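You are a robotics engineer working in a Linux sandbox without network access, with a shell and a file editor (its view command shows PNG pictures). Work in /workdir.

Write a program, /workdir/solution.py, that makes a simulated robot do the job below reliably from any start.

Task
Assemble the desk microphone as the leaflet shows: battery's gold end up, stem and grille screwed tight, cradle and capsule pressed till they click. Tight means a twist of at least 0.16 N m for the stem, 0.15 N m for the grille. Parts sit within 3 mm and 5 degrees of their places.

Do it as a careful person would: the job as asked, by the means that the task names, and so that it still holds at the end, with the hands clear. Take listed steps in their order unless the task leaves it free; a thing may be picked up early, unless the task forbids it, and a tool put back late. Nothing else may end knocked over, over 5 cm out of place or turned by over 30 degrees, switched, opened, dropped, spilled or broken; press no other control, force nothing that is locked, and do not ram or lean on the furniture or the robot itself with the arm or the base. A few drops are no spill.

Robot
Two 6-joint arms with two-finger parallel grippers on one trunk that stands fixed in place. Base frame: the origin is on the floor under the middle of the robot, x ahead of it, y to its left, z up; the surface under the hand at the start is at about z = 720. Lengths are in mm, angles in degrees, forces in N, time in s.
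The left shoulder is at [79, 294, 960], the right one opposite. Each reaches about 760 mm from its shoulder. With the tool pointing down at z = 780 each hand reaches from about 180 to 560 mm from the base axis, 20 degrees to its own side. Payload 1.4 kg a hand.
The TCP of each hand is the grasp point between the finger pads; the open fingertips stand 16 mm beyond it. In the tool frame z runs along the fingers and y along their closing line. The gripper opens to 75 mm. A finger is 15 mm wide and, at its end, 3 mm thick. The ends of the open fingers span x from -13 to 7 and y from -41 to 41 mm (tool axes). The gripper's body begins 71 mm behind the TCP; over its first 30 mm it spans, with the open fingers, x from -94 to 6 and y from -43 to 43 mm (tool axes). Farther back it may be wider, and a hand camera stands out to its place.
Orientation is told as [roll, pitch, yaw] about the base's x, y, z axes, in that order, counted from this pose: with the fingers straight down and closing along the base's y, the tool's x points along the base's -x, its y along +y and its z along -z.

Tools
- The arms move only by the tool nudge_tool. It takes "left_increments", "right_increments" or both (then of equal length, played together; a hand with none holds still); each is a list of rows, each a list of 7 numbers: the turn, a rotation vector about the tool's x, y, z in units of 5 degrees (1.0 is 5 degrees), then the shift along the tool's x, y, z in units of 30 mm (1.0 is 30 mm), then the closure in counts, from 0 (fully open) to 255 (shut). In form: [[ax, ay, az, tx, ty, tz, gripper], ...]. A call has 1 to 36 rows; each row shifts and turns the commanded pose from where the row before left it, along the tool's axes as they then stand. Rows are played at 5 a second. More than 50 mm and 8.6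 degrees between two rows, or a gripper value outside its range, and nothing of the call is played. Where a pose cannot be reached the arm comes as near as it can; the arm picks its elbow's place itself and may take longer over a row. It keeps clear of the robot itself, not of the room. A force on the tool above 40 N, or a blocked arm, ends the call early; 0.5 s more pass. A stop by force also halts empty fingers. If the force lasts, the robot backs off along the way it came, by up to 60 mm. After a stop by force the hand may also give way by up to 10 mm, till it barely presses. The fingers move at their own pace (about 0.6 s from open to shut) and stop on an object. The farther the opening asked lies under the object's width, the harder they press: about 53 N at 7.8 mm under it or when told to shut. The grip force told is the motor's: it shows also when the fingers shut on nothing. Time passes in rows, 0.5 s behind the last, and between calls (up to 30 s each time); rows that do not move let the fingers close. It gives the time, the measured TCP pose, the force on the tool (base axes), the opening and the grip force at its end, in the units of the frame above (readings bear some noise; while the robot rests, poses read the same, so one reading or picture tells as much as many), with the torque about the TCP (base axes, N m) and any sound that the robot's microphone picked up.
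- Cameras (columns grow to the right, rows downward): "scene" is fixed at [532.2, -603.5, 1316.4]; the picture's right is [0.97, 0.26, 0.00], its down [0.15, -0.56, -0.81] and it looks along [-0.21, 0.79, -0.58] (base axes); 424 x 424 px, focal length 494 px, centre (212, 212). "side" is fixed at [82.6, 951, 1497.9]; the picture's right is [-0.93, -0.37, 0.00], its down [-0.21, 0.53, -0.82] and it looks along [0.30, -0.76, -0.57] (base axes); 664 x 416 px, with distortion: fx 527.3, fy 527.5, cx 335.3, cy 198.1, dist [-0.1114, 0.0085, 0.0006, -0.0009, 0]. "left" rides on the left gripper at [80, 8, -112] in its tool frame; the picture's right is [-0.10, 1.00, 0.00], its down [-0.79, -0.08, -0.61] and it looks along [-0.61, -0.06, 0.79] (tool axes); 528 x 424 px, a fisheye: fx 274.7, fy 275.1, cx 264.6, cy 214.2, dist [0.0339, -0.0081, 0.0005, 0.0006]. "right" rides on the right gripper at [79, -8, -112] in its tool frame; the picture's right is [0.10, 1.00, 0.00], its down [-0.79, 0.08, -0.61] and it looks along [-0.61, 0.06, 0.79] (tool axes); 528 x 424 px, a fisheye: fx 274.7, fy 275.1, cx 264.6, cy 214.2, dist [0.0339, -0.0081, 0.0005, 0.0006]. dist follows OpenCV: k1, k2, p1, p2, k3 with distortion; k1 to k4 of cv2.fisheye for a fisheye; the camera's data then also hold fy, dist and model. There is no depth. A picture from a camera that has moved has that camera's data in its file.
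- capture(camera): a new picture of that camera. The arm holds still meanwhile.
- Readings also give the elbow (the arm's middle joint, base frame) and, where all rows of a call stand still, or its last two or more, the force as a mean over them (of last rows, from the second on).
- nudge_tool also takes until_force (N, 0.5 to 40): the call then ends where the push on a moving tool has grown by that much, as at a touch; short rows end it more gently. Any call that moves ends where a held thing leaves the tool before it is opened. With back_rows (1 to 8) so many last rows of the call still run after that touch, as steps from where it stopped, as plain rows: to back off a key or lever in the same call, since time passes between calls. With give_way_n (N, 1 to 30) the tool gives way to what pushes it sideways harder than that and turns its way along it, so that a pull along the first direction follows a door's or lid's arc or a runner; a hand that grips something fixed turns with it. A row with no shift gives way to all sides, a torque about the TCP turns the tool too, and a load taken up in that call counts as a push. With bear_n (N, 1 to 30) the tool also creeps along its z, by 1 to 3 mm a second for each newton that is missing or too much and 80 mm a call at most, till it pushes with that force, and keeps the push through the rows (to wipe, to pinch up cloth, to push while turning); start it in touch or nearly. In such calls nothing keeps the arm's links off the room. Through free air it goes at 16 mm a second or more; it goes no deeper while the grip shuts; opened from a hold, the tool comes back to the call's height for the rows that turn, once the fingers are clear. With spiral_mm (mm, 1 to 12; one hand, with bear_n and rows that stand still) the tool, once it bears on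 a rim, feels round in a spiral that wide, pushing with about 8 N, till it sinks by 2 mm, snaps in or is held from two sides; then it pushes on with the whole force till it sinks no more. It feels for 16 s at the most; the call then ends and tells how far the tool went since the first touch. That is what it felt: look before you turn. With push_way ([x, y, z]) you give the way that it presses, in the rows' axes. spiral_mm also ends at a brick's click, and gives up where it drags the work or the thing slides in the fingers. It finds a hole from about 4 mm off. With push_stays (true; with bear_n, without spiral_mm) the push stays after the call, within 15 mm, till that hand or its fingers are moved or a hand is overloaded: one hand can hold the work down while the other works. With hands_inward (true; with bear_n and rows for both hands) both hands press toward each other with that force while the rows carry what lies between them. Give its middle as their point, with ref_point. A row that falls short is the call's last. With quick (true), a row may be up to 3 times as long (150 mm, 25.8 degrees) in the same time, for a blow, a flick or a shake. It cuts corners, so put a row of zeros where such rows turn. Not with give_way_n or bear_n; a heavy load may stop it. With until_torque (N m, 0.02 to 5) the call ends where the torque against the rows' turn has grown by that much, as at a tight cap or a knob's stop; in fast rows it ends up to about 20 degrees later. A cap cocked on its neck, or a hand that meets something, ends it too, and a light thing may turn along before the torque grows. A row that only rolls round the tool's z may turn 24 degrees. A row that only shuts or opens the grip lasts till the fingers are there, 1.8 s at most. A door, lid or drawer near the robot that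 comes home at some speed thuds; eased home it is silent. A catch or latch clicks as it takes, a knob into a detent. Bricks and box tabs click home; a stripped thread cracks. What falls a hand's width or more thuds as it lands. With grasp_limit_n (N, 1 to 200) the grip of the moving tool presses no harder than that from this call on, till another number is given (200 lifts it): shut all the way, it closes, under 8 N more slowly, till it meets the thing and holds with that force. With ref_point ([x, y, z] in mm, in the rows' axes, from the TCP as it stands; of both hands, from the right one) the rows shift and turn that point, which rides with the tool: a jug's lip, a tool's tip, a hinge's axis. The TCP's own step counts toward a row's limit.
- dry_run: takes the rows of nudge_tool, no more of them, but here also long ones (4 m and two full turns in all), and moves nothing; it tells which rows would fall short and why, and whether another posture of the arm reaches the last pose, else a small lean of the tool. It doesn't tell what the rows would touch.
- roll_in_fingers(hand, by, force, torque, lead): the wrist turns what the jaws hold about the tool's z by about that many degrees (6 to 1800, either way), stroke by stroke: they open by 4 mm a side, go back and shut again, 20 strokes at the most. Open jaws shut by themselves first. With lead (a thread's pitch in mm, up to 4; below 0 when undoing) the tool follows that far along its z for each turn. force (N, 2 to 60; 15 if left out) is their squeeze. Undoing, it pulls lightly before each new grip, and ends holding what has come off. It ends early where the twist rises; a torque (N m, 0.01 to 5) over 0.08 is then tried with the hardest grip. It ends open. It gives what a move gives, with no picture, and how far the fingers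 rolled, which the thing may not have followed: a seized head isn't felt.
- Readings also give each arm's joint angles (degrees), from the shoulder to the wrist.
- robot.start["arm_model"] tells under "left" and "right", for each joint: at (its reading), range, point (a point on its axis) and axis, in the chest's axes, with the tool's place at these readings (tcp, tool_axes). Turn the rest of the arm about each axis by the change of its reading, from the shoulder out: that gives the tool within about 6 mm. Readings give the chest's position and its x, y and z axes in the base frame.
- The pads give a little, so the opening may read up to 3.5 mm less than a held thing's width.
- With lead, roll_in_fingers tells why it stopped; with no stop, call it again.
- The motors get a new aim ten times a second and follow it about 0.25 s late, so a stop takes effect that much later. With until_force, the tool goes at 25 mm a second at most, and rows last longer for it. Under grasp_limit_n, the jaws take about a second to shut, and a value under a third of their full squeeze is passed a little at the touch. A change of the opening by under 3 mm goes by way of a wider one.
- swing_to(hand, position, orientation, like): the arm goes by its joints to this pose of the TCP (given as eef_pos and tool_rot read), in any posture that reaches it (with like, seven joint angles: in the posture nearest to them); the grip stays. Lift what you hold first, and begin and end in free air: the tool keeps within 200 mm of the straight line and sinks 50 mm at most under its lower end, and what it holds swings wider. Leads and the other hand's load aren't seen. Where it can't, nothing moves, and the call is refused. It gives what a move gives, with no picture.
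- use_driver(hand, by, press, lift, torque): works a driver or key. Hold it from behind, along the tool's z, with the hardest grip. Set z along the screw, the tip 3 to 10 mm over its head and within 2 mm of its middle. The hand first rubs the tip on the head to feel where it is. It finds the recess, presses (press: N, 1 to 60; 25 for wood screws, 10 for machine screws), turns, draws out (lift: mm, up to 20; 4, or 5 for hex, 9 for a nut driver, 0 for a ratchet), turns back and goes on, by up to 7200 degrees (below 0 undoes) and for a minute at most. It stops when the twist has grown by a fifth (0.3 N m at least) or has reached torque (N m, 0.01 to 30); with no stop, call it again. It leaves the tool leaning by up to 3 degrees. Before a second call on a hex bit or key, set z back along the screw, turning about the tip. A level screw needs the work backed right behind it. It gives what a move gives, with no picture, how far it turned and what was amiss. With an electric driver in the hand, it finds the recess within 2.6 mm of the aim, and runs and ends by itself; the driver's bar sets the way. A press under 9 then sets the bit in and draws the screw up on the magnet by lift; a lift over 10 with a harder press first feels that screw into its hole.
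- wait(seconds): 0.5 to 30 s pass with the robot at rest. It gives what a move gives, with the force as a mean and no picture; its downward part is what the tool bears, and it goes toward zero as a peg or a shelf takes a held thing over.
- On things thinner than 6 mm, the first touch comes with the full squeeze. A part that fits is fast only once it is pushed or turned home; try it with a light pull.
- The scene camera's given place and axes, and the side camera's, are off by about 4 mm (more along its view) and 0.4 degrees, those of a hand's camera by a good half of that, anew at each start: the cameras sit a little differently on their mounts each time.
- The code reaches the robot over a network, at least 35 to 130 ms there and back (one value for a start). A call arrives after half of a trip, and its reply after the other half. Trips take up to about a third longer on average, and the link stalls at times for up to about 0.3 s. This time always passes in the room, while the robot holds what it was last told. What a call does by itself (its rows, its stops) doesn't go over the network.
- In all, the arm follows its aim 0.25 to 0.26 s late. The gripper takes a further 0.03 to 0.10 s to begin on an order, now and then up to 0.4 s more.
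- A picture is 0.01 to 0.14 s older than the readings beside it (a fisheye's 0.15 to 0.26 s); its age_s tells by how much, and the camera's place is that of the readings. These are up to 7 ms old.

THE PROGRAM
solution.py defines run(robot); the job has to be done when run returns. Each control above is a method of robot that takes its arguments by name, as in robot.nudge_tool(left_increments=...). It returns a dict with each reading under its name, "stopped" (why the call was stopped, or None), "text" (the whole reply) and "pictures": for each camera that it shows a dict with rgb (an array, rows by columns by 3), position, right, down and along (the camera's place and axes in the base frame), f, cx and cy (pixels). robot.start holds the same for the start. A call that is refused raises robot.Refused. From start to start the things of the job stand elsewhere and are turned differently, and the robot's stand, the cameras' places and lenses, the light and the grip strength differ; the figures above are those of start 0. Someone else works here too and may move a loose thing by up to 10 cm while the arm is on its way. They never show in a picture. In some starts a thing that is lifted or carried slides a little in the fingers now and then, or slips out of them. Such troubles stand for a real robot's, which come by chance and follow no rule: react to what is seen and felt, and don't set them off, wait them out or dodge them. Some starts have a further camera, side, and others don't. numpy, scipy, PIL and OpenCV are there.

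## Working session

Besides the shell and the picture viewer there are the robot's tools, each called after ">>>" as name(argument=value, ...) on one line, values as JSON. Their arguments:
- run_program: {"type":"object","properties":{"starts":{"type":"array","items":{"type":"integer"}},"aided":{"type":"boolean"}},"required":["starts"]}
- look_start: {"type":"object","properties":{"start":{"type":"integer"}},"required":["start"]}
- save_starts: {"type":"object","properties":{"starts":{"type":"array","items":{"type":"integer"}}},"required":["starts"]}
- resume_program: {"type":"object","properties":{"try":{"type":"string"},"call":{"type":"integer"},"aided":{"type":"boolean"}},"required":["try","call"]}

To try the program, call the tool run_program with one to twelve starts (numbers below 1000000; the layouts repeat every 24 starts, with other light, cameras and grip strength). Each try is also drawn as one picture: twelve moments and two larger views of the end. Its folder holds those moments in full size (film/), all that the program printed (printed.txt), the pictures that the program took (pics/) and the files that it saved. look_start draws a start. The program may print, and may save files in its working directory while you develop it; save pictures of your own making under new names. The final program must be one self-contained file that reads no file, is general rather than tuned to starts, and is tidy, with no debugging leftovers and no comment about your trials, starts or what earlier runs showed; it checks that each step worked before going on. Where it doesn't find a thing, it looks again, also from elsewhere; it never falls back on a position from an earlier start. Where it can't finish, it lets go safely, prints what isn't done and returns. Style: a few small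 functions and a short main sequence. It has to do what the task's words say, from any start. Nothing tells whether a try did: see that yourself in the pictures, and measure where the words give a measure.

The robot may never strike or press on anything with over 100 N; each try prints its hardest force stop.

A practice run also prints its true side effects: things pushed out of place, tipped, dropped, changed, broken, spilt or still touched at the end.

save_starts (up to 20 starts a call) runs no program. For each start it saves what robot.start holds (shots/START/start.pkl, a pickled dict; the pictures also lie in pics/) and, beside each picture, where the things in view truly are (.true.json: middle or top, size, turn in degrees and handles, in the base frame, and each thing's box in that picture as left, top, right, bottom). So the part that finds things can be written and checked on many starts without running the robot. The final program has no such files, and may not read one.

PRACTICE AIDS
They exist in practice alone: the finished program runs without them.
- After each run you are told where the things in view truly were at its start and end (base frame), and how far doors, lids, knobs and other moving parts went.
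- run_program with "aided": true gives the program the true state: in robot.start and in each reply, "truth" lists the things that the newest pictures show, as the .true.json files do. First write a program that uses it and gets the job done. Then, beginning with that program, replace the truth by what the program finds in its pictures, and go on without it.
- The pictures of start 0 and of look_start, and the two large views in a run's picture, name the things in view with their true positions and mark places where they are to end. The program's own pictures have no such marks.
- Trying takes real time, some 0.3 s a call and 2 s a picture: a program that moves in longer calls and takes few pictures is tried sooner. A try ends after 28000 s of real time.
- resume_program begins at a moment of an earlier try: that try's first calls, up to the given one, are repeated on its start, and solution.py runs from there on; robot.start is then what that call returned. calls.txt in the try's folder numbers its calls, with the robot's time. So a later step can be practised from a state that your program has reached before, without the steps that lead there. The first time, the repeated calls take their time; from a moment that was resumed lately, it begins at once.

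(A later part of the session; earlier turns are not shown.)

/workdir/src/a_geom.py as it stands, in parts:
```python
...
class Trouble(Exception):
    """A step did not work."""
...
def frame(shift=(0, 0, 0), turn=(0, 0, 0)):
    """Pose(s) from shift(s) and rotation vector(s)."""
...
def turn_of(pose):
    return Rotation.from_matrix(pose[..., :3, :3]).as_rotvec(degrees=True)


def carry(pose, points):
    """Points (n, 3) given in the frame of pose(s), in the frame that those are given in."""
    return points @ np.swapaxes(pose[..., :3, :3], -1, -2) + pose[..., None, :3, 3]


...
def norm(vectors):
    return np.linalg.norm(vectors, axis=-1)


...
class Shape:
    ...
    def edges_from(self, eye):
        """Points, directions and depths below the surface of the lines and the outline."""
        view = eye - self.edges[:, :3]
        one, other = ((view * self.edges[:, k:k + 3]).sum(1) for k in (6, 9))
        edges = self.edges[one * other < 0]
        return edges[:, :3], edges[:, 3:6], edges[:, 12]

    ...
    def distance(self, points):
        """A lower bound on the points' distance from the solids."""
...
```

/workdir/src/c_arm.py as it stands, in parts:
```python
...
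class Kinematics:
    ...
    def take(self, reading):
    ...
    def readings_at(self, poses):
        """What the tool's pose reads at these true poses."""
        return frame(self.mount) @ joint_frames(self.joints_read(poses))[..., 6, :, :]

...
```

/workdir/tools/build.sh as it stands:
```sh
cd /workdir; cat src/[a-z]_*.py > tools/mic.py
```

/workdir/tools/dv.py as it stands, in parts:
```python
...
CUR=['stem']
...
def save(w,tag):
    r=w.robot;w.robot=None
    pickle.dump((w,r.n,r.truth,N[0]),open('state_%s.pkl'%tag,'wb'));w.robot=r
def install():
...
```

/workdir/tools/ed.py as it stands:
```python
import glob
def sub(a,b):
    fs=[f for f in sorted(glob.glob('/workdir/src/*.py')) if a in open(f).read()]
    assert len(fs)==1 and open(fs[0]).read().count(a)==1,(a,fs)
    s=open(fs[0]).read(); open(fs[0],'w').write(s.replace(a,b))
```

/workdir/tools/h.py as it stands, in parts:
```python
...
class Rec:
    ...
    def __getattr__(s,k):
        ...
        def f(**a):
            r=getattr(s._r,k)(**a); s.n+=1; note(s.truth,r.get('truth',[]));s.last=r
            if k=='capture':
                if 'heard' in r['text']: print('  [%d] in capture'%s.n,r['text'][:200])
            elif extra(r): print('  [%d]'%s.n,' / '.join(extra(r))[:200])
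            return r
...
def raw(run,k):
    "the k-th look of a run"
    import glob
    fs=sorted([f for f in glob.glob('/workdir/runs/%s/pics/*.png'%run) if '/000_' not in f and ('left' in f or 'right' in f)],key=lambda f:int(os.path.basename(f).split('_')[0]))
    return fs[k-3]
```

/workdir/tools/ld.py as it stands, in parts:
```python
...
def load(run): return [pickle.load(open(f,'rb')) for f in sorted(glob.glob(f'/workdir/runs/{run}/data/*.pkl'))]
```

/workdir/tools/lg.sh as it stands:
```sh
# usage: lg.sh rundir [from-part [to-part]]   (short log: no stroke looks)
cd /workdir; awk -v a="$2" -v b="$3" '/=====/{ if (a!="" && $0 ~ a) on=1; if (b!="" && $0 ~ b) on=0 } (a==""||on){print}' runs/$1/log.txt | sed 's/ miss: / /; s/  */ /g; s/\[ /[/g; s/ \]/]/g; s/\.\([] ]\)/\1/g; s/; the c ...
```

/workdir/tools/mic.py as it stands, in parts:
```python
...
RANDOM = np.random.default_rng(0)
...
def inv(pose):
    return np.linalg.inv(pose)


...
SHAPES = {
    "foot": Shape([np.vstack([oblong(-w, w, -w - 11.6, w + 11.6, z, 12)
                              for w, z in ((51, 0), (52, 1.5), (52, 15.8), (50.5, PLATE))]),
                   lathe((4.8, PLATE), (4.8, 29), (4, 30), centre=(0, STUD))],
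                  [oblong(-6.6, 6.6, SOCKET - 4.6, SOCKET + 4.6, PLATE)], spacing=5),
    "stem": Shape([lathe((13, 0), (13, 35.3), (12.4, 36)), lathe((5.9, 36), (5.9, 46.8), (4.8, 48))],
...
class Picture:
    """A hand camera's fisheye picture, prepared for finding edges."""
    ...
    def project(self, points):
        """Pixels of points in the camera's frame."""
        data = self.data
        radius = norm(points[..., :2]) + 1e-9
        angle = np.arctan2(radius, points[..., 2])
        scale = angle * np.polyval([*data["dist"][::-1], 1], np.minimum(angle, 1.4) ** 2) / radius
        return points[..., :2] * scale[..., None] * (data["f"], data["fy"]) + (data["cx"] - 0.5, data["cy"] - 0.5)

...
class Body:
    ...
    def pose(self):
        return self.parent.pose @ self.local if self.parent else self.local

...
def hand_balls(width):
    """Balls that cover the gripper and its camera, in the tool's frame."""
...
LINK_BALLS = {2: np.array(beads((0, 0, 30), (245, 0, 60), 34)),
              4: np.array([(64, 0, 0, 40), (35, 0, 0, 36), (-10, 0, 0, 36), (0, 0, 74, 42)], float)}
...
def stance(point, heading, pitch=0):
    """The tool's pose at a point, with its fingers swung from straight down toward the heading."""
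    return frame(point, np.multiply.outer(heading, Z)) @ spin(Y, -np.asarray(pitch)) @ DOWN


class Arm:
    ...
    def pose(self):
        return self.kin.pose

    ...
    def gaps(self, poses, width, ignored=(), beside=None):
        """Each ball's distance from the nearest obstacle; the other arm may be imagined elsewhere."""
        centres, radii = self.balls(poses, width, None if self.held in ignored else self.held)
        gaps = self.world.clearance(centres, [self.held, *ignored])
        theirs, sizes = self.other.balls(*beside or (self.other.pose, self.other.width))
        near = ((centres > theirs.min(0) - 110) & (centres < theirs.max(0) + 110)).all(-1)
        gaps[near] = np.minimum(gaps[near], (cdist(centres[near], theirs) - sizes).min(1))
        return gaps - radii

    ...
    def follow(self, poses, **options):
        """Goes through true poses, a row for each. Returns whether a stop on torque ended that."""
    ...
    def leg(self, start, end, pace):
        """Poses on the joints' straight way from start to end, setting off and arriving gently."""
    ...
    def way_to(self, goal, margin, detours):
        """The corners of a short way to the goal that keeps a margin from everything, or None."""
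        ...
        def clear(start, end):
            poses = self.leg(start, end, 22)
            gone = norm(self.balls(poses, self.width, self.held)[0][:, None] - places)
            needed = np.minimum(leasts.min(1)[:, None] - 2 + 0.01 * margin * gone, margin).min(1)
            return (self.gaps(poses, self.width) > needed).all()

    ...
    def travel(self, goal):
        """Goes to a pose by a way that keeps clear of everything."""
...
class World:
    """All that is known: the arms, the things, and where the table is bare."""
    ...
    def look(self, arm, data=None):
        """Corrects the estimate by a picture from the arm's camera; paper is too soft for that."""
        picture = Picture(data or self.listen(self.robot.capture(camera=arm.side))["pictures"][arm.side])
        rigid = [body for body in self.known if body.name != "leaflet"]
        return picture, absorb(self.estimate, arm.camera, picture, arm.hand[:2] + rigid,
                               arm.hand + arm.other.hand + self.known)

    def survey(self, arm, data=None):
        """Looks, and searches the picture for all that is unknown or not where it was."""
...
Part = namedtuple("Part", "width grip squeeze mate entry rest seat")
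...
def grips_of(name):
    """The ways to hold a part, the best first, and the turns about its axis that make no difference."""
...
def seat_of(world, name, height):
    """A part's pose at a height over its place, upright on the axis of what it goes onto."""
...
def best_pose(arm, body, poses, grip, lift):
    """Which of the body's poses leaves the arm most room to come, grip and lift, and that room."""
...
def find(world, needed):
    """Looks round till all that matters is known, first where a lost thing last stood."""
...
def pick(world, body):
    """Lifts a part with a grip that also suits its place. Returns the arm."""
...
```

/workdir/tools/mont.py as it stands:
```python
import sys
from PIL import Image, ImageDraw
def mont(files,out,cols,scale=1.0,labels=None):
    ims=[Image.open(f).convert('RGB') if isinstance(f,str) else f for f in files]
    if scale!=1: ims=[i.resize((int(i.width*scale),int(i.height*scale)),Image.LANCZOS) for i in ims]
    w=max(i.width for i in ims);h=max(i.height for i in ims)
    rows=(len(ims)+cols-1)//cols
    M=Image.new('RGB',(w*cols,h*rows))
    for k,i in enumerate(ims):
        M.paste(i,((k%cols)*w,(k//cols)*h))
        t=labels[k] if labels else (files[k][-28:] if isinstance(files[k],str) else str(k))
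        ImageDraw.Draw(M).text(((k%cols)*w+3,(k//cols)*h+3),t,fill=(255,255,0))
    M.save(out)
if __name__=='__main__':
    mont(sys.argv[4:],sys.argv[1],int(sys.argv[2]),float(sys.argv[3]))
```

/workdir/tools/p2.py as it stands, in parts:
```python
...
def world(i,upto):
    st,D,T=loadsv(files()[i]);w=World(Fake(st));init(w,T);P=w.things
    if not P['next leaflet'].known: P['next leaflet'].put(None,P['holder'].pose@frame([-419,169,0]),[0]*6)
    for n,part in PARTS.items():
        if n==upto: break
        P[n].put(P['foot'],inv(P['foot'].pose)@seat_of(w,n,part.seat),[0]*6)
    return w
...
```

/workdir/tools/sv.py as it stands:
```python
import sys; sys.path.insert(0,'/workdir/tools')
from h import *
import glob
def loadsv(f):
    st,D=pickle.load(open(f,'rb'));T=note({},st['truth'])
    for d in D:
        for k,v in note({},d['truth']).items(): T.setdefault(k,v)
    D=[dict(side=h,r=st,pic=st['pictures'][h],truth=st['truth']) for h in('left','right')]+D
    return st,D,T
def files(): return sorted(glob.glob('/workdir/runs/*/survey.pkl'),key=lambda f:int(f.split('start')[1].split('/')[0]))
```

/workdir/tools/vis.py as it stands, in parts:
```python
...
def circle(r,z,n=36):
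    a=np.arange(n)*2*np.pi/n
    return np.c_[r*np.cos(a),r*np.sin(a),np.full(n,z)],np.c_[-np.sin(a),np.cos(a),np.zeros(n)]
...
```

View /tmp/a.png

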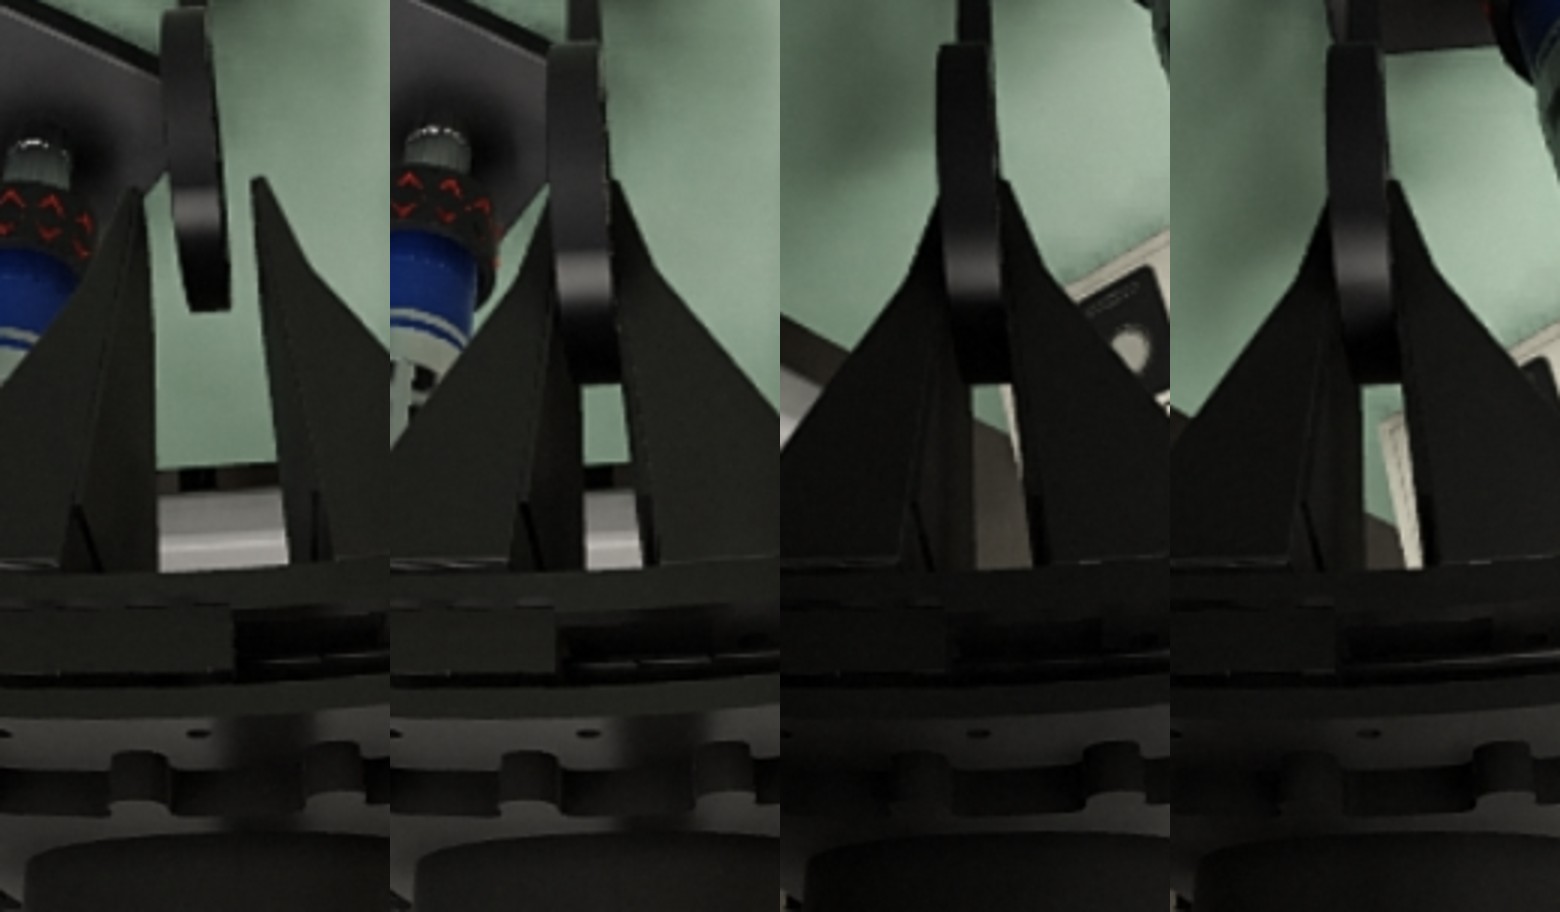

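```bash
cd /workdir; cat > tools/py <<'E'
#!/bin/sh
PYTHONPATH=$PYTHONPATH:/workdir/tools OMP_NUM_THREADS=1 OPENBLAS_NUM_THREADS=1 exec python "$@"
E
chmod +x tools/py; cat > /tmp/v1.py <<'E'
from h import *
ims=[]
for k in (84,85,86,88):
    im=Image.open(raw('034_start4',k)).convert('RGB')
    ims.append(im.crop((235,20,295,140)).resize((360,720),Image.BICUBIC))
W=Image.new('RGB',(360*4,720))
for i,im in enumerate(ims): W.paste(im,(360*i,0))
W.save('/tmp/a.png')
E
tools/py /tmp/v1.py
```

```text
(no output)
```

View /tmp/a.png

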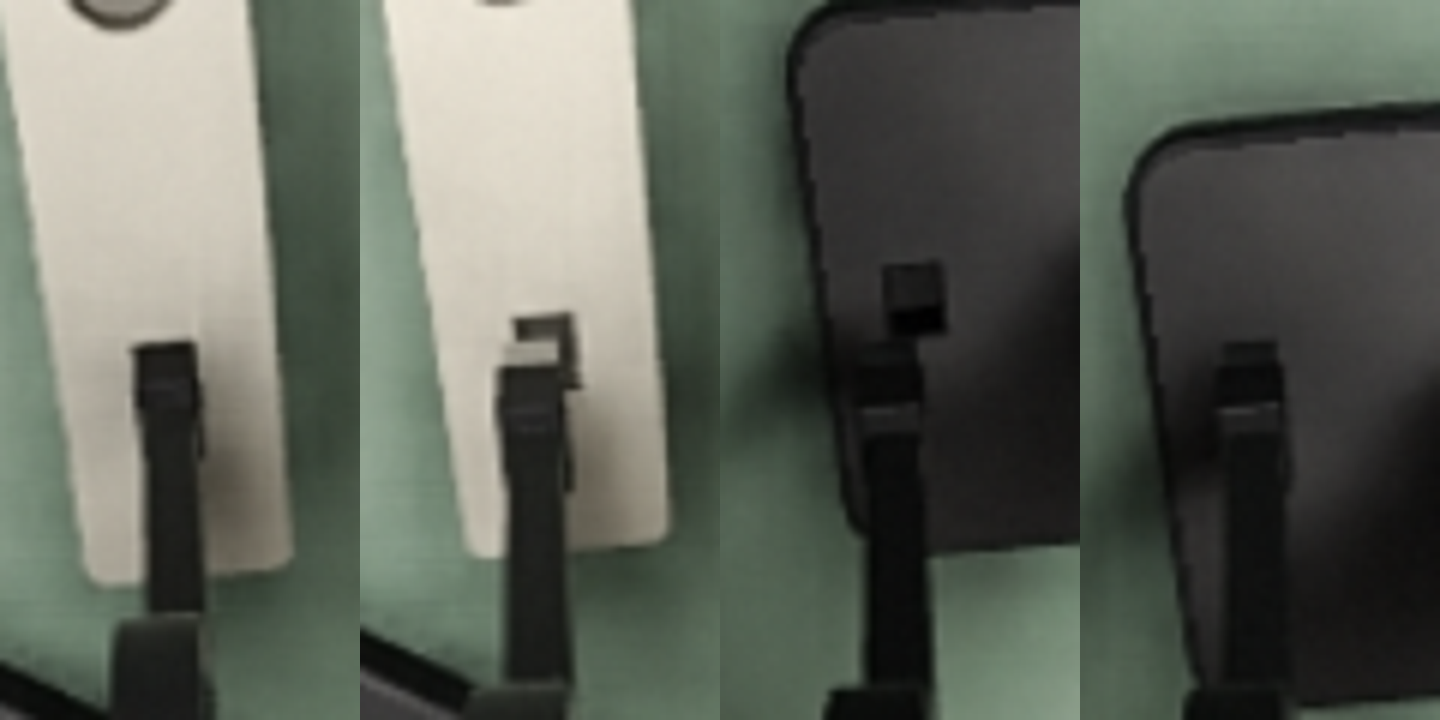

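```bash
cd /workdir; ls runs/034_start4/pics | tail -8; ls runs/034_start4/film; cat > /tmp/v1.py <<'E'
from h import *
ims=[Image.open(raw('034_start4',k)).convert('RGB') for k in (107,108)]
W=Image.new('RGB',(528*2,424))
for i,im in enumerate(ims): W.paste(im,(528*i,0))
W.save('/tmp/a.png')
E
tools/py /tmp/v1.py; grep -A14 '"pop shield"' runs/034_start4/pics/000_left.true.json | head -40; cat shots/4/pics/*left.true.json | python -c "
import json,sys
d=json.load(sys.stdin)
for t in (d if isinstance(d,list) else d.get('things',d)):
    print(t)
" | cut -c1-400
```

```text
657_left.json
657_left.png
661_left.json
661_left.png
669_left.json
669_left.png
671_scene.json
671_scene.png
00_0s.png
01_46s.png
02_71s.png
03_124s.png
04_157s.png
05_228s.png
06_286s.png
07_392s.png
08_487s.png
09_684s.png
10_804s.png
11_857s.png
{'name': 'cast foot', 'centre': [352.0, -30.0, 735.0], 'size': [104.0, 127.0, 30.0], 'yaw': -29.0, 'tilt': 0, 'foot_top_z': [720.0, 750.0], 'box': [105, 99, 203, 196]}
{'name': 'microphone body', 'centre': [305.0, -222.0, 755.0], 'size': [42.0, 42.0, 71.0], 'yaw': 81.0, 'tilt': 0, 'foot_top_z': [720.0, 791.0], 'box': [7, 137, 55, 184]}
{'name': 'battery', 'centre': [456.0, -8.0, 745.0], 'size': [14.0, 14.0, 50.0], 'yaw': 108.0, 'tilt': 0, 'foot_top_z': [720.0, 770.0]}
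{'name': 'foam sleeve', 'centre': [476.0, -273.0, 736.0], 'size': [35.0, 35.0, 32.0], 'yaw': 2.0, 'tilt': 0, 'foot_top_z': [720.0, 752.0], 'box': [54, 229, 77, 253]}
{'name': 'pop shield', 'centre': [450.0, 91.0, 812.0], 'size': [60.0, 10.0, 176.0], 'yaw': -90.0, 'tilt': 0, 'foot_top_z': [724.0, 900.0], 'box': [219, 196, 276, 291]}
{'name': 'stem', 'centre': [491.0, -60.0, 744.0], 'size': [26.0, 26.0, 48.0], 'yaw': -70.0, 'tilt': 0, 'foot_top_z': [720.0, 768.0], 'box': [154, 221, 167, 237]}
{'name': 'shock cradle', 'centre': [321.0, 153.0, 740.0], 'size': [54.0, 54.0, 41.0], 'yaw': -48.0, 'tilt': 0, 'foot_top_z': [720.0, 761.0], 'box': [257, 84, 305, 133]}
{'name': 'capsule', 'centre': [390.0, -240.0, 736.0], 'size': [26.0, 26.0, 32.0], 'yaw': -17.0, 'tilt': 0, 'foot_top_z': [720.0, 752.0], 'box': [44, 189, 65, 212]}
{'name': 'grille', 'centre': [476.0, -125.0, 743.0], 'size': [44.0, 44.0, 47.0], 'yaw': -2.0, 'tilt': 0, 'foot_top_z': [720.0, 767.0], 'box': [108, 215, 141, 253]}
{'name': 'link plug', 'centre': [460.0, 265.0, 740.0], 'size': [15.0, 15.0, 33.0], 'yaw': -90.0, 'tilt': 0, 'foot_top_z': [724.0, 757.0], 'box': [359, 184, 373, 200]}
{'name': 'camera bracket', 'centre': [350.0, 327.0, 725.0], 'size': [140.0, 98.0, 10.0], 'yaw': -94.0, 'tilt': 0, 'foot_top_z': [720.0, 730.0], 'box': [350, 69, 448, 154]}
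{'name': 'lock pin', 'centre': [464.0, 330.0, 727.0], 'size': [15.0, 15.0, 52.0], 'yaw': -90.0, 'tilt': 90, 'foot_top_z': [720.0, 735.0], 'box': [395, 166, 409, 197]}
{'name': 'leaflet', 'centre': [619.0, -40.0, 867.0], 'size': [420.0, 121.0, 295.0], 'yaw': -90.0, 'tilt': 0, 'foot_top_z': [720.0, 1015.0], 'box': [37, 235, 318, 449]}
{'name': 'lock pin', 'centre': [464.0, 385.0, 727.0], 'size': [15.0, 15.0, 52.0], 'yaw': -90.0, 'tilt': 90, 'foot_top_z': [720.0, 735.0], 'box': [423, 162, 438, 193]}
{'name': 'thumb nut', 'centre': [311.0, 460.0, 733.0], 'size': [26.0, 26.0, 26.0], 'yaw': -90.0, 'tilt': 0, 'foot_top_z': [720.0, 746.0], 'box': [469, 75, 495, 101]}grep: runs/034_start4/pics/000_left.true.json: No such file or directory
```

View /tmp/a.png

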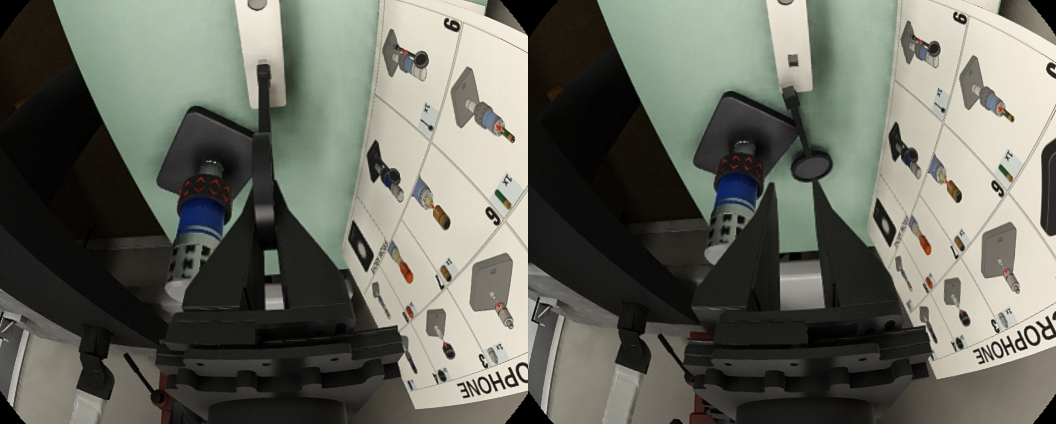

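```bash
cd /workdir; cat solution.py; cat runs/035_start4/log.txt 2>/dev/null | head -30 | cut -c1-260; cat runs/035_start4/printed.txt | head -40 | cut -c1-260; cat tools/p1.py
```

```text
import sys; sys.path.insert(0,'/workdir/tools')
from h import *
def run(robot):
    w=World(robot); L,R=w.arms; rng=np.random.default_rng(0);D=[]
    for a in w.arms: w.survey(a,robot.start['pictures'][a.side])
    R.travel(R.rest)
    L.kin.errors[:]=0;L.kin.nudge(0);R.kin.errors[:]=0;R.kin.nudge(0)
    while len(D)<260:
        p=stance(rng.uniform((150,-420,740),(400,450,1000)),rng.uniform(-110,110),rng.uniform(-40,80))
        if L.kin.slack(p)<3: continue
        c,r=L.balls(p,50);g=PLATFORM.distance(c)-r;t,s=R.balls(R.pose,75);o=(cdist(c,t)-s).min(1)-r
        if not -12<min(g.min(),o.min())<32: continue
        st=inv(L.kin.read)@p
        txt=robot.dry_run(left_increments=[[*map(float,turn_of(st)/5),*map(float,st[:3,3]/30),85]])['text']
        D.append((p,g.min(),g.argmin(),o.min(),o.argmin(),c[g.argmin()],txt))
    pickle.dump(D,open('/workdir/view/self.pkl','wb'))
import sys; sys.path.insert(0,'/workdir/tools')
from sv import *
from multiprocessing import Pool
C=pickle.load(open('view/c7.pkl','rb'))
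def desc(w,b,arm,grip):
    if arm is None: return 'NONE'
    p=b.pose@grip.local; z=p[:3,2]; return '%s%.0f'%(arm.side[0].upper(),np.degrees(np.arccos(-z[2].clip(-1,1)))*np.sign(-p[2,0]))+('w' if grip.width==60 else '')
def job(i):
    st,D,T=loadsv(files()[i]);w=World(Fake(st));init(w,T);P=w.things
    if not P['next leaflet'].known: P['next leaflet'].put(None,P['holder'].pose@frame([-419,169,0]),[0]*6)
    w.bare=C[i][1].copy();w.bare[w.clearance(CELLS+25*Z)<14]=0;w.from_clutter=CELL*distance_transform_edt(cv2.blur(w.bare,(2,2))>-.5)
    s='%2d'%i;t0=time.time()
    for n,part in PARTS.items():
        b=P[n];room,arm,grip=plan_grip(w,b,seat_of(w,n,part.rest)[None],part.entry-part.rest+LIFT)
        s+='|%s %.2f %s'%(n[:3],room,desc(w,b,arm,grip))
        b.put(P[part.mate],inv(P[part.mate].pose)@seat_of(w,n,part.seat),[0]*6)
        if n in('stem','grille'):
            r=plan_strokes(b,w.arms,part.grip+2,170);s+=' S[%s%d %d %.1f]'%(r[1].side[0] if r[1] else '-',r[2],r[3]-r[4],r[0])
        if n=='grille':
            h=plan_steadying(w,P['body'],b)
            if h[0]: r=h[3];z=(P['body'].pose@h[2].local)[:3,2];s+=' H[%s h%d %.1f; p%d %d..%d]'%(h[1].side[0],np.degrees(np.arctan2(z[1],z[0])).round(),h[0],r[2],r[3],r[4])
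            else: s+=' H[NONE]'
    return s+' %.0fs'%(time.time()-t0)
if __name__=='__main__':
    for r in Pool(2).imap(job,list(map(int,sys.argv[1:])) or range(24)): print(r,flush=True)
```

```bash
cd /workdir; cat > /tmp/v2.py <<'E'
from h import *
D=pickle.load(open('/workdir/view/self.pkl','rb'))
import collections,re
c=collections.Counter(re.sub(r'[-\d.]+','N',d[-1])[:260] for d in D)
for k,v in c.most_common(): print(v,repr(k))
B=[d for d in D if "robot's body" in d[-1]]
for d in sorted(B,key=lambda d:-d[1])[:25]: print('%.0f ball%d'%(d[1],d[2]),d[5],'other %.0f'%d[3])
B=[d for d in D if "other arm" in d[-1]]
for d in sorted(B,key=lambda d:-d[3])[:10]: print('OTHER %.0f ball%d'%(d[3],d[4]))
print(len(hand_balls(50)),[len(v) for v in LINK_BALLS.values()])
E
tools/py /tmp/v2.py
```

```text
182 'every row is in reach'
46 "left hand would fall short: row N (row N: the arm would meet the robot's body; short by N mm and N degrees; no clear posture reaches the last pose from here; it does with the tool turned by [N, N, N] degrees about the base axes)"
20 "left hand would fall short: row N (row N: the arm would meet the robot's body; short by N mm and N degrees; no clear posture reaches the last pose from here)"
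10 "left hand would fall short: row N (row N: the arm would meet the robot's body; short by N mm and N degrees; another posture of the arm reaches the last pose)"
2 'left hand would fall short: row N (row N: the arm would meet the other arm; short by N mm and N degrees; no clear posture reaches the last pose from here; it does with the tool turned by [N, N, N] degrees about the base axes)'
22 ball13 [ 128.1  395.6 1003. ] other 412
18 ball99 [ 191.2 -333.2  860.1] other 47
18 ball102 [191.1 371.9 803.1] other 563
15 ball109 [187.7 221.6 803.4] other 509
14 ball103 [187.5 434.4 859.5] other 568
13 ball85 [179.5 -53.6 780.4] other 252
11 ball69 [175.2 117.4 863.6] other 320
10 ball102 [183.4 355.1 853.4] other 533
10 ball110 [  59.3  269.8 1027.1] other 435
10 ball110 [169.6 403.9 754.8] other 635
9 ball109 [182.3 216.1 844.4] other 472
9 ball85 [176.2 425.8 859.1] other 636
8 ball46 [169.4 408.2 865.5] other 532
8 ball109 [181.2 143.1 847.6] other 390
8 ball122 [203.5 114.9 865. ] other 363
8 ball111 [181.6 220.3 767.8] other 503
8 ball31 [ 170.1 -190.9  834. ] other 84
7 ball102 [177.9 285.7 867.8] other 532
7 ball31 [169.2 306.9 817.1] other 560
6 ball64 [170.8 151.  858.3] other 409
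6 ball90 [170.3  73.5 870. ] other 370
5 ball46 [168.5  96.2 856. ] other 267
5 ball18 [184.9 369.2 840. ] other 563
5 ball102 [177.6 340.9 856.3] other 530
4 ball31 [166.6  27.  816.1] other 342
OTHER 106 ball120
OTHER 59 ball96
112 [8, 4]
```

```bash
cd /workdir; cp -r src src_old4; cat > /tmp/e1.py <<'E'
from ed import sub
sub('PLATFORM.distance(points) + 8','PLATFORM.distance(points) - 10')
sub('''    def play(self, steps, **options):
        """Plays steps, each a pose in the frame of the one before. Returns why it stopped, if so."""
        rows = [[*turn_of(step) / 5, *step[:3, 3] / 30, self.closure] for step in steps]
        reply = self.world.robot.nudge_tool(**{f"{self.side}_increments": np.array(rows).tolist()}, **options)
        self.world.take(reply)
        return reply["stopped"]
''','''    def steps_to(self, poses):
        """Steps through true poses, each in the frame of the one before."""
        readings = np.array([self.kin.read, *self.kin.readings_at(poses)])
        return inv(readings[:-1]) @ readings[1:]

    def rows(self, steps):
        rows = [[*turn_of(step) / 5, *step[:3, 3] / 30, self.closure] for step in steps]
        return {f"{self.side}_increments": np.array(rows).tolist()}

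    def allowed(self, poses):
        """Whether the robot's own check lets the arm through these poses."""
        steps = self.steps_to(poses[::-(len(poses) // 36 + 1)][::-1])
        return "every row is in reach" in self.world.robot.dry_run(**self.rows(steps))["text"]

    def play(self, steps, **options):
        """Plays steps. Returns why that stopped, if it did."""
        reply = self.world.robot.nudge_tool(**self.rows(steps), **options)
        self.world.take(reply)
        return reply["stopped"]
''')
sub('''        readings = np.array([self.kin.read, *self.kin.readings_at(poses)])
        steps = inv(readings[:-1]) @ readings[1:]
        for first in range(0, len(steps), 36):
''','''        steps = self.steps_to(poses)
        for first in range(0, len(steps), 36):
''')
sub('''            if stopped:
                return True
        return False
''','''            if stopped:
                return True
            miss = inv(poses[:first + 36][-1]) @ self.pose
            if norm(miss[:3, 3]) > 30 or norm(turn_of(miss)) > 12:
                raise Trouble(f"the {self.side} arm has fallen short")
        return False
''')
sub('''    def way_to(self, goal, margin, detours):
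        """The corners of a short way to the goal that keeps a margin from everything, or None."""''','''    def ways_to(self, goal, margin, detours):
        """Yields short ways to the goal, as poses, that keep a margin from everything."""''')
sub('''        return next((way for way in ways[:40] + ways[40::len(ways) // 150 + 1] if clear(*way[1:3])), None)
''','''        for way in ways[:40] + ways[40::len(ways) // 150 + 1]:
            if clear(*way[1:3]):
                yield np.vstack([self.leg(a, b, 36) for a, b in itertools.pairwise(way) if (a != b).any()])
''')
sub('''            way = self.way_to(goal, margin, detours)
            if way is not None:
                self.follow(np.vstack([self.leg(a, b, 36) for a, b in zip(way, way[1:]) if (a != b).any()]))
                return
''','''            for way in itertools.islice(self.ways_to(goal, margin, detours), 4):
                if self.allowed(way):
                    return self.follow(way)
''')
sub('"battery": Part(13.8, 39, 45, "body", 142, 114, 105)','"battery": Part(13.8, 42, 45, "body", 142, 117, 105)')
sub('46, 51, 57)','46, 51, 56, 60)')
E
tools/py /tmp/e1.py; sh tools/build.sh; cat > solution.py <<'E'
import sys; sys.path.insert(0,'/workdir/tools')
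import dv
from dv import *
@logged
def run(robot):
    install();CUR[0]='shield';w=World(Rec(robot))
    for a in w.arms: w.survey(a,robot.start['pictures'][a.side])
    b=w.things['shield'];find(w,b);arm=pick(w,b);D=[]
    def snap(a):
        pic,S=w.look(a);D.append((a.side,pic.data,a.camera.pose,b.pose,w.things['foot'].pose,dict(w.robot.truth)))
    snap(arm)
    turns=grips_of('shield')[1];grip=arm.grip._replace(local=inv(b.local))
    turn,room=best_pose(arm,b,seat_of(w,'shield',4)@turns,grip,40)
    arm.travel(seat_of(w,'shield',70)@turns[turn]@inv(b.local));snap(arm)
    o=arm.other
    for k in range(5):
        opts=[]
        for _ in range(1500):
            eye=b.pose[:3,3]+(0,0,15)+RANDOM.normal(0,1,3)*100
            if eye[2]<790: continue
            p=stance(eye,RANDOM.uniform(-100,100),RANDOM.uniform(0,80))@inv(o.camera.local)
            c=p@o.camera.local;v=(inv(c)@b.pose@frame((0,0,15)))[:3,3]
            if v[2]/norm(v)<.85 or v[1]>0 : continue
            d=(inv(b.pose)@c)[:3,3]
            opts.append((abs(d[1])/norm(d)**2*(1 if k<3 else abs(d[0])/norm(d)),p))
        for m,p in sorted(opts,key=lambda t:-t[0]):
            if o.room(p[None],75)[0]>.7:
                try: o.travel(p);snap(o);break
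                except Trouble as e: print(e)
    pickle.dump(D,open('D.pkl','wb'))
E
```

```text
(no output)
```

>>> run_program(starts=[4], aided=true)

```text
start 4: the program ran to its end; ended at 33 s after 22 calls; force stops 0; side effects: mic shield is still touched; picture: runs/036_start4/film.png
truly, at the start (base frame, mm): cast foot middle [352.0, -30.0, 735.0], turned -29.0 degrees; microphone body middle [305.0, -222.0, 755.0], turned 81.0 degrees; battery middle [456.0, -8.0, 745.0], turned 108.0 degrees; foam sleeve middle [476.0, -273.0, 736.0], turned 2.0 degrees; pop shield middle [450.0, 91.0, 812.0], turned -90.0 degrees; stem middle [491.0, -60.0, 744.0], turned -70.0 degrees; shock cradle middle [321.0, 153.0, 740.0], turned -48.0 degrees; capsule middle [390.0, -240.0, 736.0], turned -17.0 degrees; grille middle [476.0, -125.0, 743.0], turned -2.0 degrees; link plug middle [460.0, 265.0, 740.0], turned -90.0 degrees; camera bracket middle [350.0, 327.0, 725.0], turned -94.0 degrees; lock pin middle [464.0, 330.0, 727.0], turned -90.0 degrees; leaflet middle [619.0, -40.0, 867.0], turned -90.0 degrees; lock pin middle [464.0, 385.0, 727.0], turned -90.0 degrees; thumb nut middle [311.0, 460.0, 733.0], turned -90.0 degrees
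truly, at the end (base frame, mm): cast foot middle [352.0, -30.0, 735.0], turned -29.0 degrees; microphone body middle [305.0, -222.0, 755.0], turned 81.0 degrees; battery middle [456.0, -8.0, 745.0], turned 108.0 degrees; foam sleeve middle [476.0, -273.0, 736.0], turned 2.0 degrees; pop shield middle [334.0, -71.0, 878.0], turned -29.0 degrees; stem middle [491.0, -60.0, 744.0], turned -70.0 degrees; shock cradle middle [321.0, 153.0, 740.0], turned -48.0 degrees; capsule middle [390.0, -240.0, 736.0], turned -17.0 degrees; grille middle [476.0, -125.0, 743.0], turned -2.0 degrees; leaflet middle [619.0, -40.0, 867.0], turned -90.0 degrees; link plug middle [460.0, 265.0, 740.0], turned -90.0 degrees
```

```bash
cd /workdir; (timeout 550 tools/py tools/p1.py > /tmp/p1.txt 2>&1; cat /tmp/p1.txt | cut -c1-260); sh tools/lg.sh $(ls runs | tail -1) | tail -20
```

```text
 0|ste 0.95 R0 S[l0 170 3.6]|cra 0.97 L0|bod 0.94 L12|bat 0.45 L51|cap 0.95 L0|sle 0.95 R12|gri 0.88 R22 S[l0 170 3.6] H[r h-20 0.8; p0 0..-40]|shi 0.88 L22 8s
 1|ste 0.91 L12 S[l20 80 1.9]|cra 0.89 L22|bod 0.89 L22|bat 0.89 L22|cap 0.79 L32|sle 0.01 R60|gri 0.73 R46 S[l30 130 2.0] H[r h100 0.4; p40 -60..-95]|shi 0.89 L22 4s
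 2|ste 0.30 L46 S[r20 150 2.5]|cra 0.89 L22|bod 0.89 R22|bat 0.68 L51|cap 0.84 L22|sle 0.82 R32|gri 0.82 R32 S[l30 125 1.9] H[r h100 0.5; p40 -55..-95]|shi 0.77 L19w 7s
 3|ste 0.82 L32 S[l0 170 3.6]|cra 0.97 L0|bod 0.92 L0|bat 0.91 L0|cap 0.96 L0|sle 0.67 L-12|gri 0.97 L0 S[l0 170 3.6] H[r h100 0.5; p40 -60..-100]|shi 0.97 L0 5s
 4|ste 0.97 R0 S[l0 170 3.6]|cra 0.97 L0|bod 0.97 R0|bat 0.95 R0|cap 0.95 R0|sle 0.94 R12|gri 0.95 R12 S[r0 170 3.6] H[l h10 0.8; p0 30..-10]|shi 0.95 L12 8s
 5|ste 0.97 L0 S[l0 135 3.2]|cra 0.78 L-25|bod 0.97 R0|bat 0.96 R0|cap 0.58 L-25|sle 0.95 L12|gri 0.73 R-35 S[l0 170 3.6] H[l h-60 0.5; p40 140..100]|shi 0.97 L0 6s
 6|ste 0.97 L0 S[l10 145 2.9]|cra 0.96 L0|bod 0.82 L32|bat 0.81 L-12|cap 0.86 L22|sle 0.34 L-35|gri 0.89 L22 S[l20 150 2.5] H[r h90 0.4; p40 -65..-110]|shi 0.75 L40 6s
 7|ste 0.97 L0 S[l0 170 3.6]|cra 0.97 L0|bod 0.97 R0|bat 0.89 R0|cap 0.83 R-12|sle 0.95 R0|gri 0.95 R12 S[r0 170 3.6] H[l h20 0.8; p0 40..0]|shi 0.82 L32 7s
 8|ste 0.93 L0 S[l0 90 2.6]|cra 0.97 L0|bod 0.89 L22|bat 0.89 L22|cap 0.53 L51|sle 0.74 R40|gri 0.77 L40 S[l10 140 2.8] H[r h90 0.5; p0 90..70]|shi 0.95 L12 5s
 9|ste 0.82 L32 S[r0 105 2.8]|cra 0.95 R12|bod 0.97 R0|bat 0.37 L-42|cap 0.93 R12|sle 0.95 R12|gri 0.95 R12 S[r10 170 3.2] H[l h20 0.8; p0 40..0]|shi 0.82 L32 6s
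10|ste 0.89 L-12 S[l20 120 2.3]|cra 0.89 L22|bod 0.82 L32|bat 0.82 L32|cap 0.84 L22|sle 0.82 L32|gri 0.77 R40 S[l30 125 1.9] H[r h100 0.4; p30 -70..-90]|shi 0.75 L22w 6s
11|ste 0.97 L0 S[l10 170 3.2]|cra 0.71 R40|bod 0.95 R12|bat 0.89 L22|cap 0.79 R32|sle 0.89 R22|gri 0.89 R22 S[l20 155 2.6] H[r h90 0.5; p40 -70..-110]|shi 0.77 L19w 7s
12|ste 0.95 L12 S[l10 85 2.2]|cra 0.83 L22|bod 0.89 L22|bat 0.93 L12|cap 0.93 L12|sle 0.90 L12|gri 0.89 L22 S[l10 170 3.1] H[r h100 0.5; p0 95..80]|shi 0.83 L22 4s
13|ste 0.97 L0 S[r0 170 3.6]|cra 0.63 L51|bod 0.97 R0|bat 0.79 L-25|cap 0.96 R0|sle 0.81 R-12|gri 0.86 R0 S[r0 170 3.6] H[l h0 0.8; p0 20..-20]|shi 0.82 L32 7s
14|ste 0.71 R-25 S[l0 50 1.9]|cra 0.97 L0|bod 0.84 R-12|bat 0.97 R0|cap 0.87 R12|sle 0.89 R0|gri 0.89 L-12 S[l0 170 3.6] H[l h-90 0.5; p40 110..70]|shi 0.96 L0 6s
15|ste 0.78 L32 S[l10 160 3.0]|cra 0.95 L12|bod 0.82 R32|bat 0.89 L22|cap 0.86 L22|sle 0.82 L32|gri 0.89 L22 S[l20 125 2.3] H[r h100 0.4; p40 -55..-100]|shi 0.77 L19w 6s
16|ste 0.97 R0 S[r0 170 3.6]|cra 0.89 R-12|bod 0.94 R0|bat 0.77 L40|cap 0.74 R40|sle 0.97 R0|gri 0.96 R0 S[r0 170 3.6] H[l h0 0.8; p0 20..-20]|shi 0.73 R46 6s
17|ste 0.69 L40 S[l20 90 1.9]|cra 0.87 L22|bod 0.89 L22|bat 0.82 L32|cap 0.74 L40|sle 0.82 L32|gri 0.82 L32 S[l30 125 1.9] H[r h100 0.5; p40 -60..-90]|shi 0.72 L26w 5s
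18|ste 0.26 R56 S[r10 170 3.1]|cra 0.95 L0|bod 0.97 R0|bat 0.89 R-12|cap 0.93 R12|sle 0.89 R22|gri 0.95 R12 S[r10 170 3.2] H[l h10 0.7; p0 30..-10]|shi 0.95 L12 9s
19|ste 0.95 R12 S[r10 170 3.1]|cra 0.96 R0|bod 0.95 R12|bat 0.82 L32|cap 0.93 R12|sle 0.92 R12|gri 0.89 R22 S[r10 170 3.1] H[r h90 0.3; p40 -65..-100]|shi 0.89 R22 4s
20|ste 0.89 L0 S[l0 145 3.3]|cra 0.97 L0|bod 0.89 L22|bat 0.93 L0|cap 0.79 R32|sle 0.93 L12|gri 0.81 L32 S[l0 170 3.6] H[r h-10 0.9; p0 10..-30]|shi 0.77 L19w 5s
21|ste 0.97 R0 S[r0 170 3.6]|cra 0.95 L12|bod 0.84 R22|bat 0.95 R12|cap 0.92 R0|sle 0.93 R0|gri 0.95 R12 S[r0 170 3.6] H[l h20 0.9; p0 40..0]|shi 0.89 L22 6s
22|ste 0.97 R0 S[r10 170 3.1]|cra 0.97 R0|bod 0.97 R0|bat 0.37 R12|cap 0.93 R12|sle 0.95 R12|gri 0.94 R12 S[r0 170 3.2] H[l h10 0.8; p0 30..-10]|shi 0.82 L32 5s
23|ste 0.97 R0 S[l0 135 3.2]|cra 0.97 L0|bod 0.96 R0|bat 0.95 L12|cap 0.83 L-12|sle 0.95 L12|gri 0.95 L12 S[l0 170 3.6] H[l h20 0.8; p0 40..0]|shi 0.92 L12 7s
 0 look1 l - 
 0 look2 r - true [450 91 4 -90 0] est [447.2 98.6 4]
 0 plan 0.95 left p12 h-87 z158 w8
 [1] every row is in reach
 [4] every row is in reach
 6 look3 l shie 0.78/0.73 true [450 91 4 -90 0] est [447.5 98.8 4]
 9 look4 l shie 0.80/0.72 true [450 91 4 -90 0] est [447 98.4 4.1]
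 14 reached l p12 h-87 [0 -0.5 -0.2] [-0.1 0.2 -0.1] push 0.0
 15 held w6.3
 18 look5 l shie 0.74/0.57 true [448 92 28 -89 1] est [444.3 99.2 29]
 19 look6 l shie 0.74/0.54 true [448 92 28 -89 1] est [442.3 90.5 29]
 [20] every row is in reach
 22 look7 l shie 0.79/0.69 true [4.5 -0.3] z70 tilt0 yaw-29 | est [3.9 1.1] z73.1 tilt0
the right arm has no clear way
```

```bash
cd /workdir; tools/py tools/mont.py /tmp/a.png 2 0.7 runs/036_start4/o005.jpg runs/036_start4/o006.jpg
```

```text
(no output)
```

View /tmp/a.png

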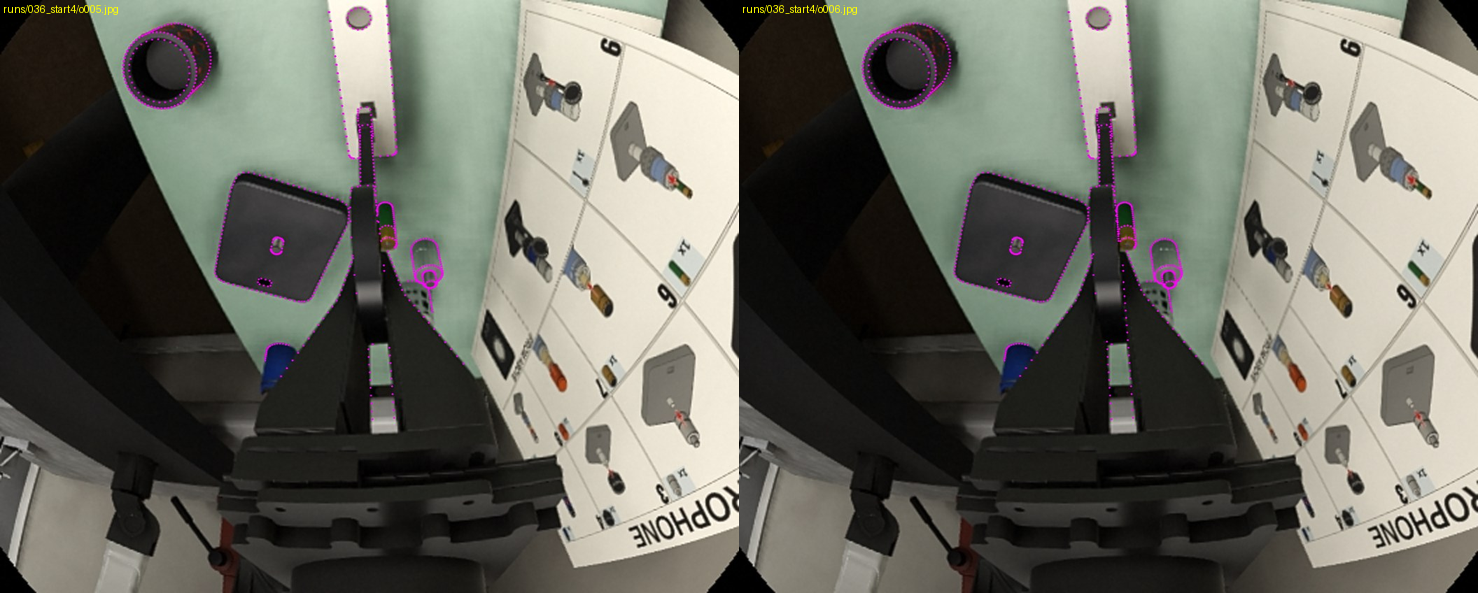

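```bash
cd /workdir; sed -i "s/elif extra(r): print/elif extra(r) and 'every row is in reach' not in r['text']: print/" tools/h.py; cat > solution.py <<'E'
import sys; sys.path.insert(0,'/workdir/tools')
import dv
from dv import *
@logged
def run(robot):
    install();CUR[0]='shield';w=World(Rec(robot))
    for a in w.arms: w.survey(a,robot.start['pictures'][a.side])
    b=w.things['shield'];find(w,b);arm=pick(w,b);D=[]
    def snap(a):
        pic,S=w.look(a);D.append((a.side,pic.data,a.camera.pose,b.pose,w.things['foot'].pose,dict(w.robot.truth)))
    o=arm.other
    for yaw,pitch,back in ((0,60,95),(0,75,70),(-35,65,80),(-80,65,80)):
        arm.travel(frame((380,50,800),(0,0,yaw))@inv(b.local));snap(arm)
        p=stance(b.pose[:3,3]+(0,0,15),75,pitch)@frame((0,0,-back))
        print(o.room(p[None],75))
        try: o.travel(p);snap(o)
        except Trouble as e: print(e)
        o.travel(o.rest)
    pickle.dump(D,open('D.pkl','wb'))
E
```

```text
(no output)
```

>>> run_program(starts=[4], aided=true)

```text
start 4: the program ran to its end; ended at 99 s after 49 calls; force stops 0; side effects: mic shield is still touched; picture: runs/037_start4/film.png
truly, at the start (base frame, mm): cast foot middle [352.0, -30.0, 735.0], turned -29.0 degrees; microphone body middle [305.0, -222.0, 755.0], turned 81.0 degrees; battery middle [456.0, -8.0, 745.0], turned 108.0 degrees; foam sleeve middle [476.0, -273.0, 736.0], turned 2.0 degrees; pop shield middle [450.0, 91.0, 812.0], turned -90.0 degrees; stem middle [491.0, -60.0, 744.0], turned -70.0 degrees; shock cradle middle [321.0, 153.0, 740.0], turned -48.0 degrees; capsule middle [390.0, -240.0, 736.0], turned -17.0 degrees; grille middle [476.0, -125.0, 743.0], turned -2.0 degrees; link plug middle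 [460.0, 265.0, 740.0], turned -90.0 degrees; camera bracket middle [350.0, 327.0, 725.0], turned -94.0 degrees; lock pin middle [464.0, 330.0, 727.0], turned -90.0 degrees; leaflet middle [619.0, -40.0, 867.0], turned -90.0 degrees; lock pin middle [464.0, 385.0, 727.0], turned -90.0 degrees; thumb nut middle [311.0, 460.0, 733.0], turned -90.0 degrees
truly, at the end (base frame, mm): cast foot middle [352.0, -30.0, 735.0], turned -29.0 degrees; microphone body middle [305.0, -222.0, 755.0], turned 81.0 degrees; battery middle [456.0, -8.0, 745.0], turned 108.0 degrees; foam sleeve middle [476.0, -273.0, 736.0], turned 2.0 degrees; pop shield middle [386.0, 45.0, 890.0], turned -82.0 degrees; stem middle [491.0, -60.0, 744.0], turned -70.0 degrees; shock cradle middle [321.0, 153.0, 740.0], turned -48.0 degrees; capsule middle [390.0, -240.0, 736.0], turned -17.0 degrees; grille middle [476.0, -125.0, 743.0], turned -2.0 degrees; leaflet middle [619.0, -40.0, 867.0], turned -90.0 degrees; link plug middle [460.0, 265.0, 740.0], turned -90.0 degrees; camera bracket middle [350.0, 327.0, 725.0], turned -94.0 degrees; lock pin middle [464.0, 330.0, 727.0], turned -90.0 degrees; lock pin middle [464.0, 385.0, 727.0], turned -90.0 degrees
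```

```bash
cd /workdir; sh tools/lg.sh $(ls runs | tail -1) | tail -22
```

```text
 0 look1 l - 
 0 look2 r - true [450 91 4 -90 0] est [447.2 98.6 4]
 0 plan 0.95 left p12 h-87 z158 w8
 6 look3 l shie 0.78/0.67 true [450 91 4 -90 0] est [447.9 98.6 4.1]
 10 look4 l shie 0.79/0.72 true [450 91 4 -90 0] est [447.2 98.2 4.1]
 14 reached l p12 h-88 [1.3 0.6 -0.4] [0.1 0 -0.1] push -0.9
 15 held w6.3
 18 look5 l shie 0.72/0.60 true [447 92 25 -89 1] est [442.6 99.9 25.1]
 21 look6 l shie 0.84/0.65 true [381 44 81 -2 0] est [378.6 47.6 81.5]
[1]
 24 look7 r shie 0.67/0.63 true [381 44 81 -3 0] est [378.3 49.9 81.4]
 27 look8 l shie 0.83/0.58 true [380 44 81 -3 0] est [377.8 49.1 81.4]
[1]
 31 look9 r shie 0.65/0.48 true [380 44 81 -3 0] est [376.4 48.1 81.6]
 36 look10 l shie 0.77/0.50 true [385 45 79 -36 0] est [379.6 52 79.5]
[1]
 39 look11 r shie 0.55/0.24! true [385 45 79 -36 0] est [379.2 51.6 79.2]
 44 look12 l shie 0.63/0.62 true [386 46 82 -82 0] est [380 50.1 81.2]
[1]
 47 look13 r shie 0.66/0.59 true [386 45 82 -82 0] est [381.3 49.1 81.9]
```

```bash
cd /workdir; cat > /tmp/v1.py <<'E'
from h import *
D=pickle.load(open('runs/037_start4/D.pkl','rb'))
W=Image.new('RGB',(1600,800))
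for i,(side,data,cam,pose,foot,T) in enumerate(D[1::2]):
    pic=Picture(data);V=inv(cam)@pose
    c=pic.project(carry(V,np.array([[0,0,14.]])))[0].round().astype(int);s=4
    im=cv2.resize(data['rgb'][c[1]-50:c[1]+50,c[0]-50:c[0]+50],None,fx=s,fy=s,interpolation=cv2.INTER_CUBIC)
    W.paste(Image.fromarray(im),(400*i,0))
    pts=SHAPES['shield'].edges_from(inv(V)[:3,3])[0]
    for u in pic.project(carry(V,pts))-c+50: cv2.circle(im,(int((u[0]+.5)*s),int((u[1]+.5)*s)),2,(255,0,255),-1)
    W.paste(Image.fromarray(im),(400*i,400));print(inv(V)[:3,3])
W.save('/tmp/a.png')
E
tools/py /tmp/v1.py
```

```text
[ -44.1 -221.5   51.5]
[ -39.4 -199.2  -12.5]
[  82.4 -196.2   27.3]
[198.4 -81.   24.5]
```

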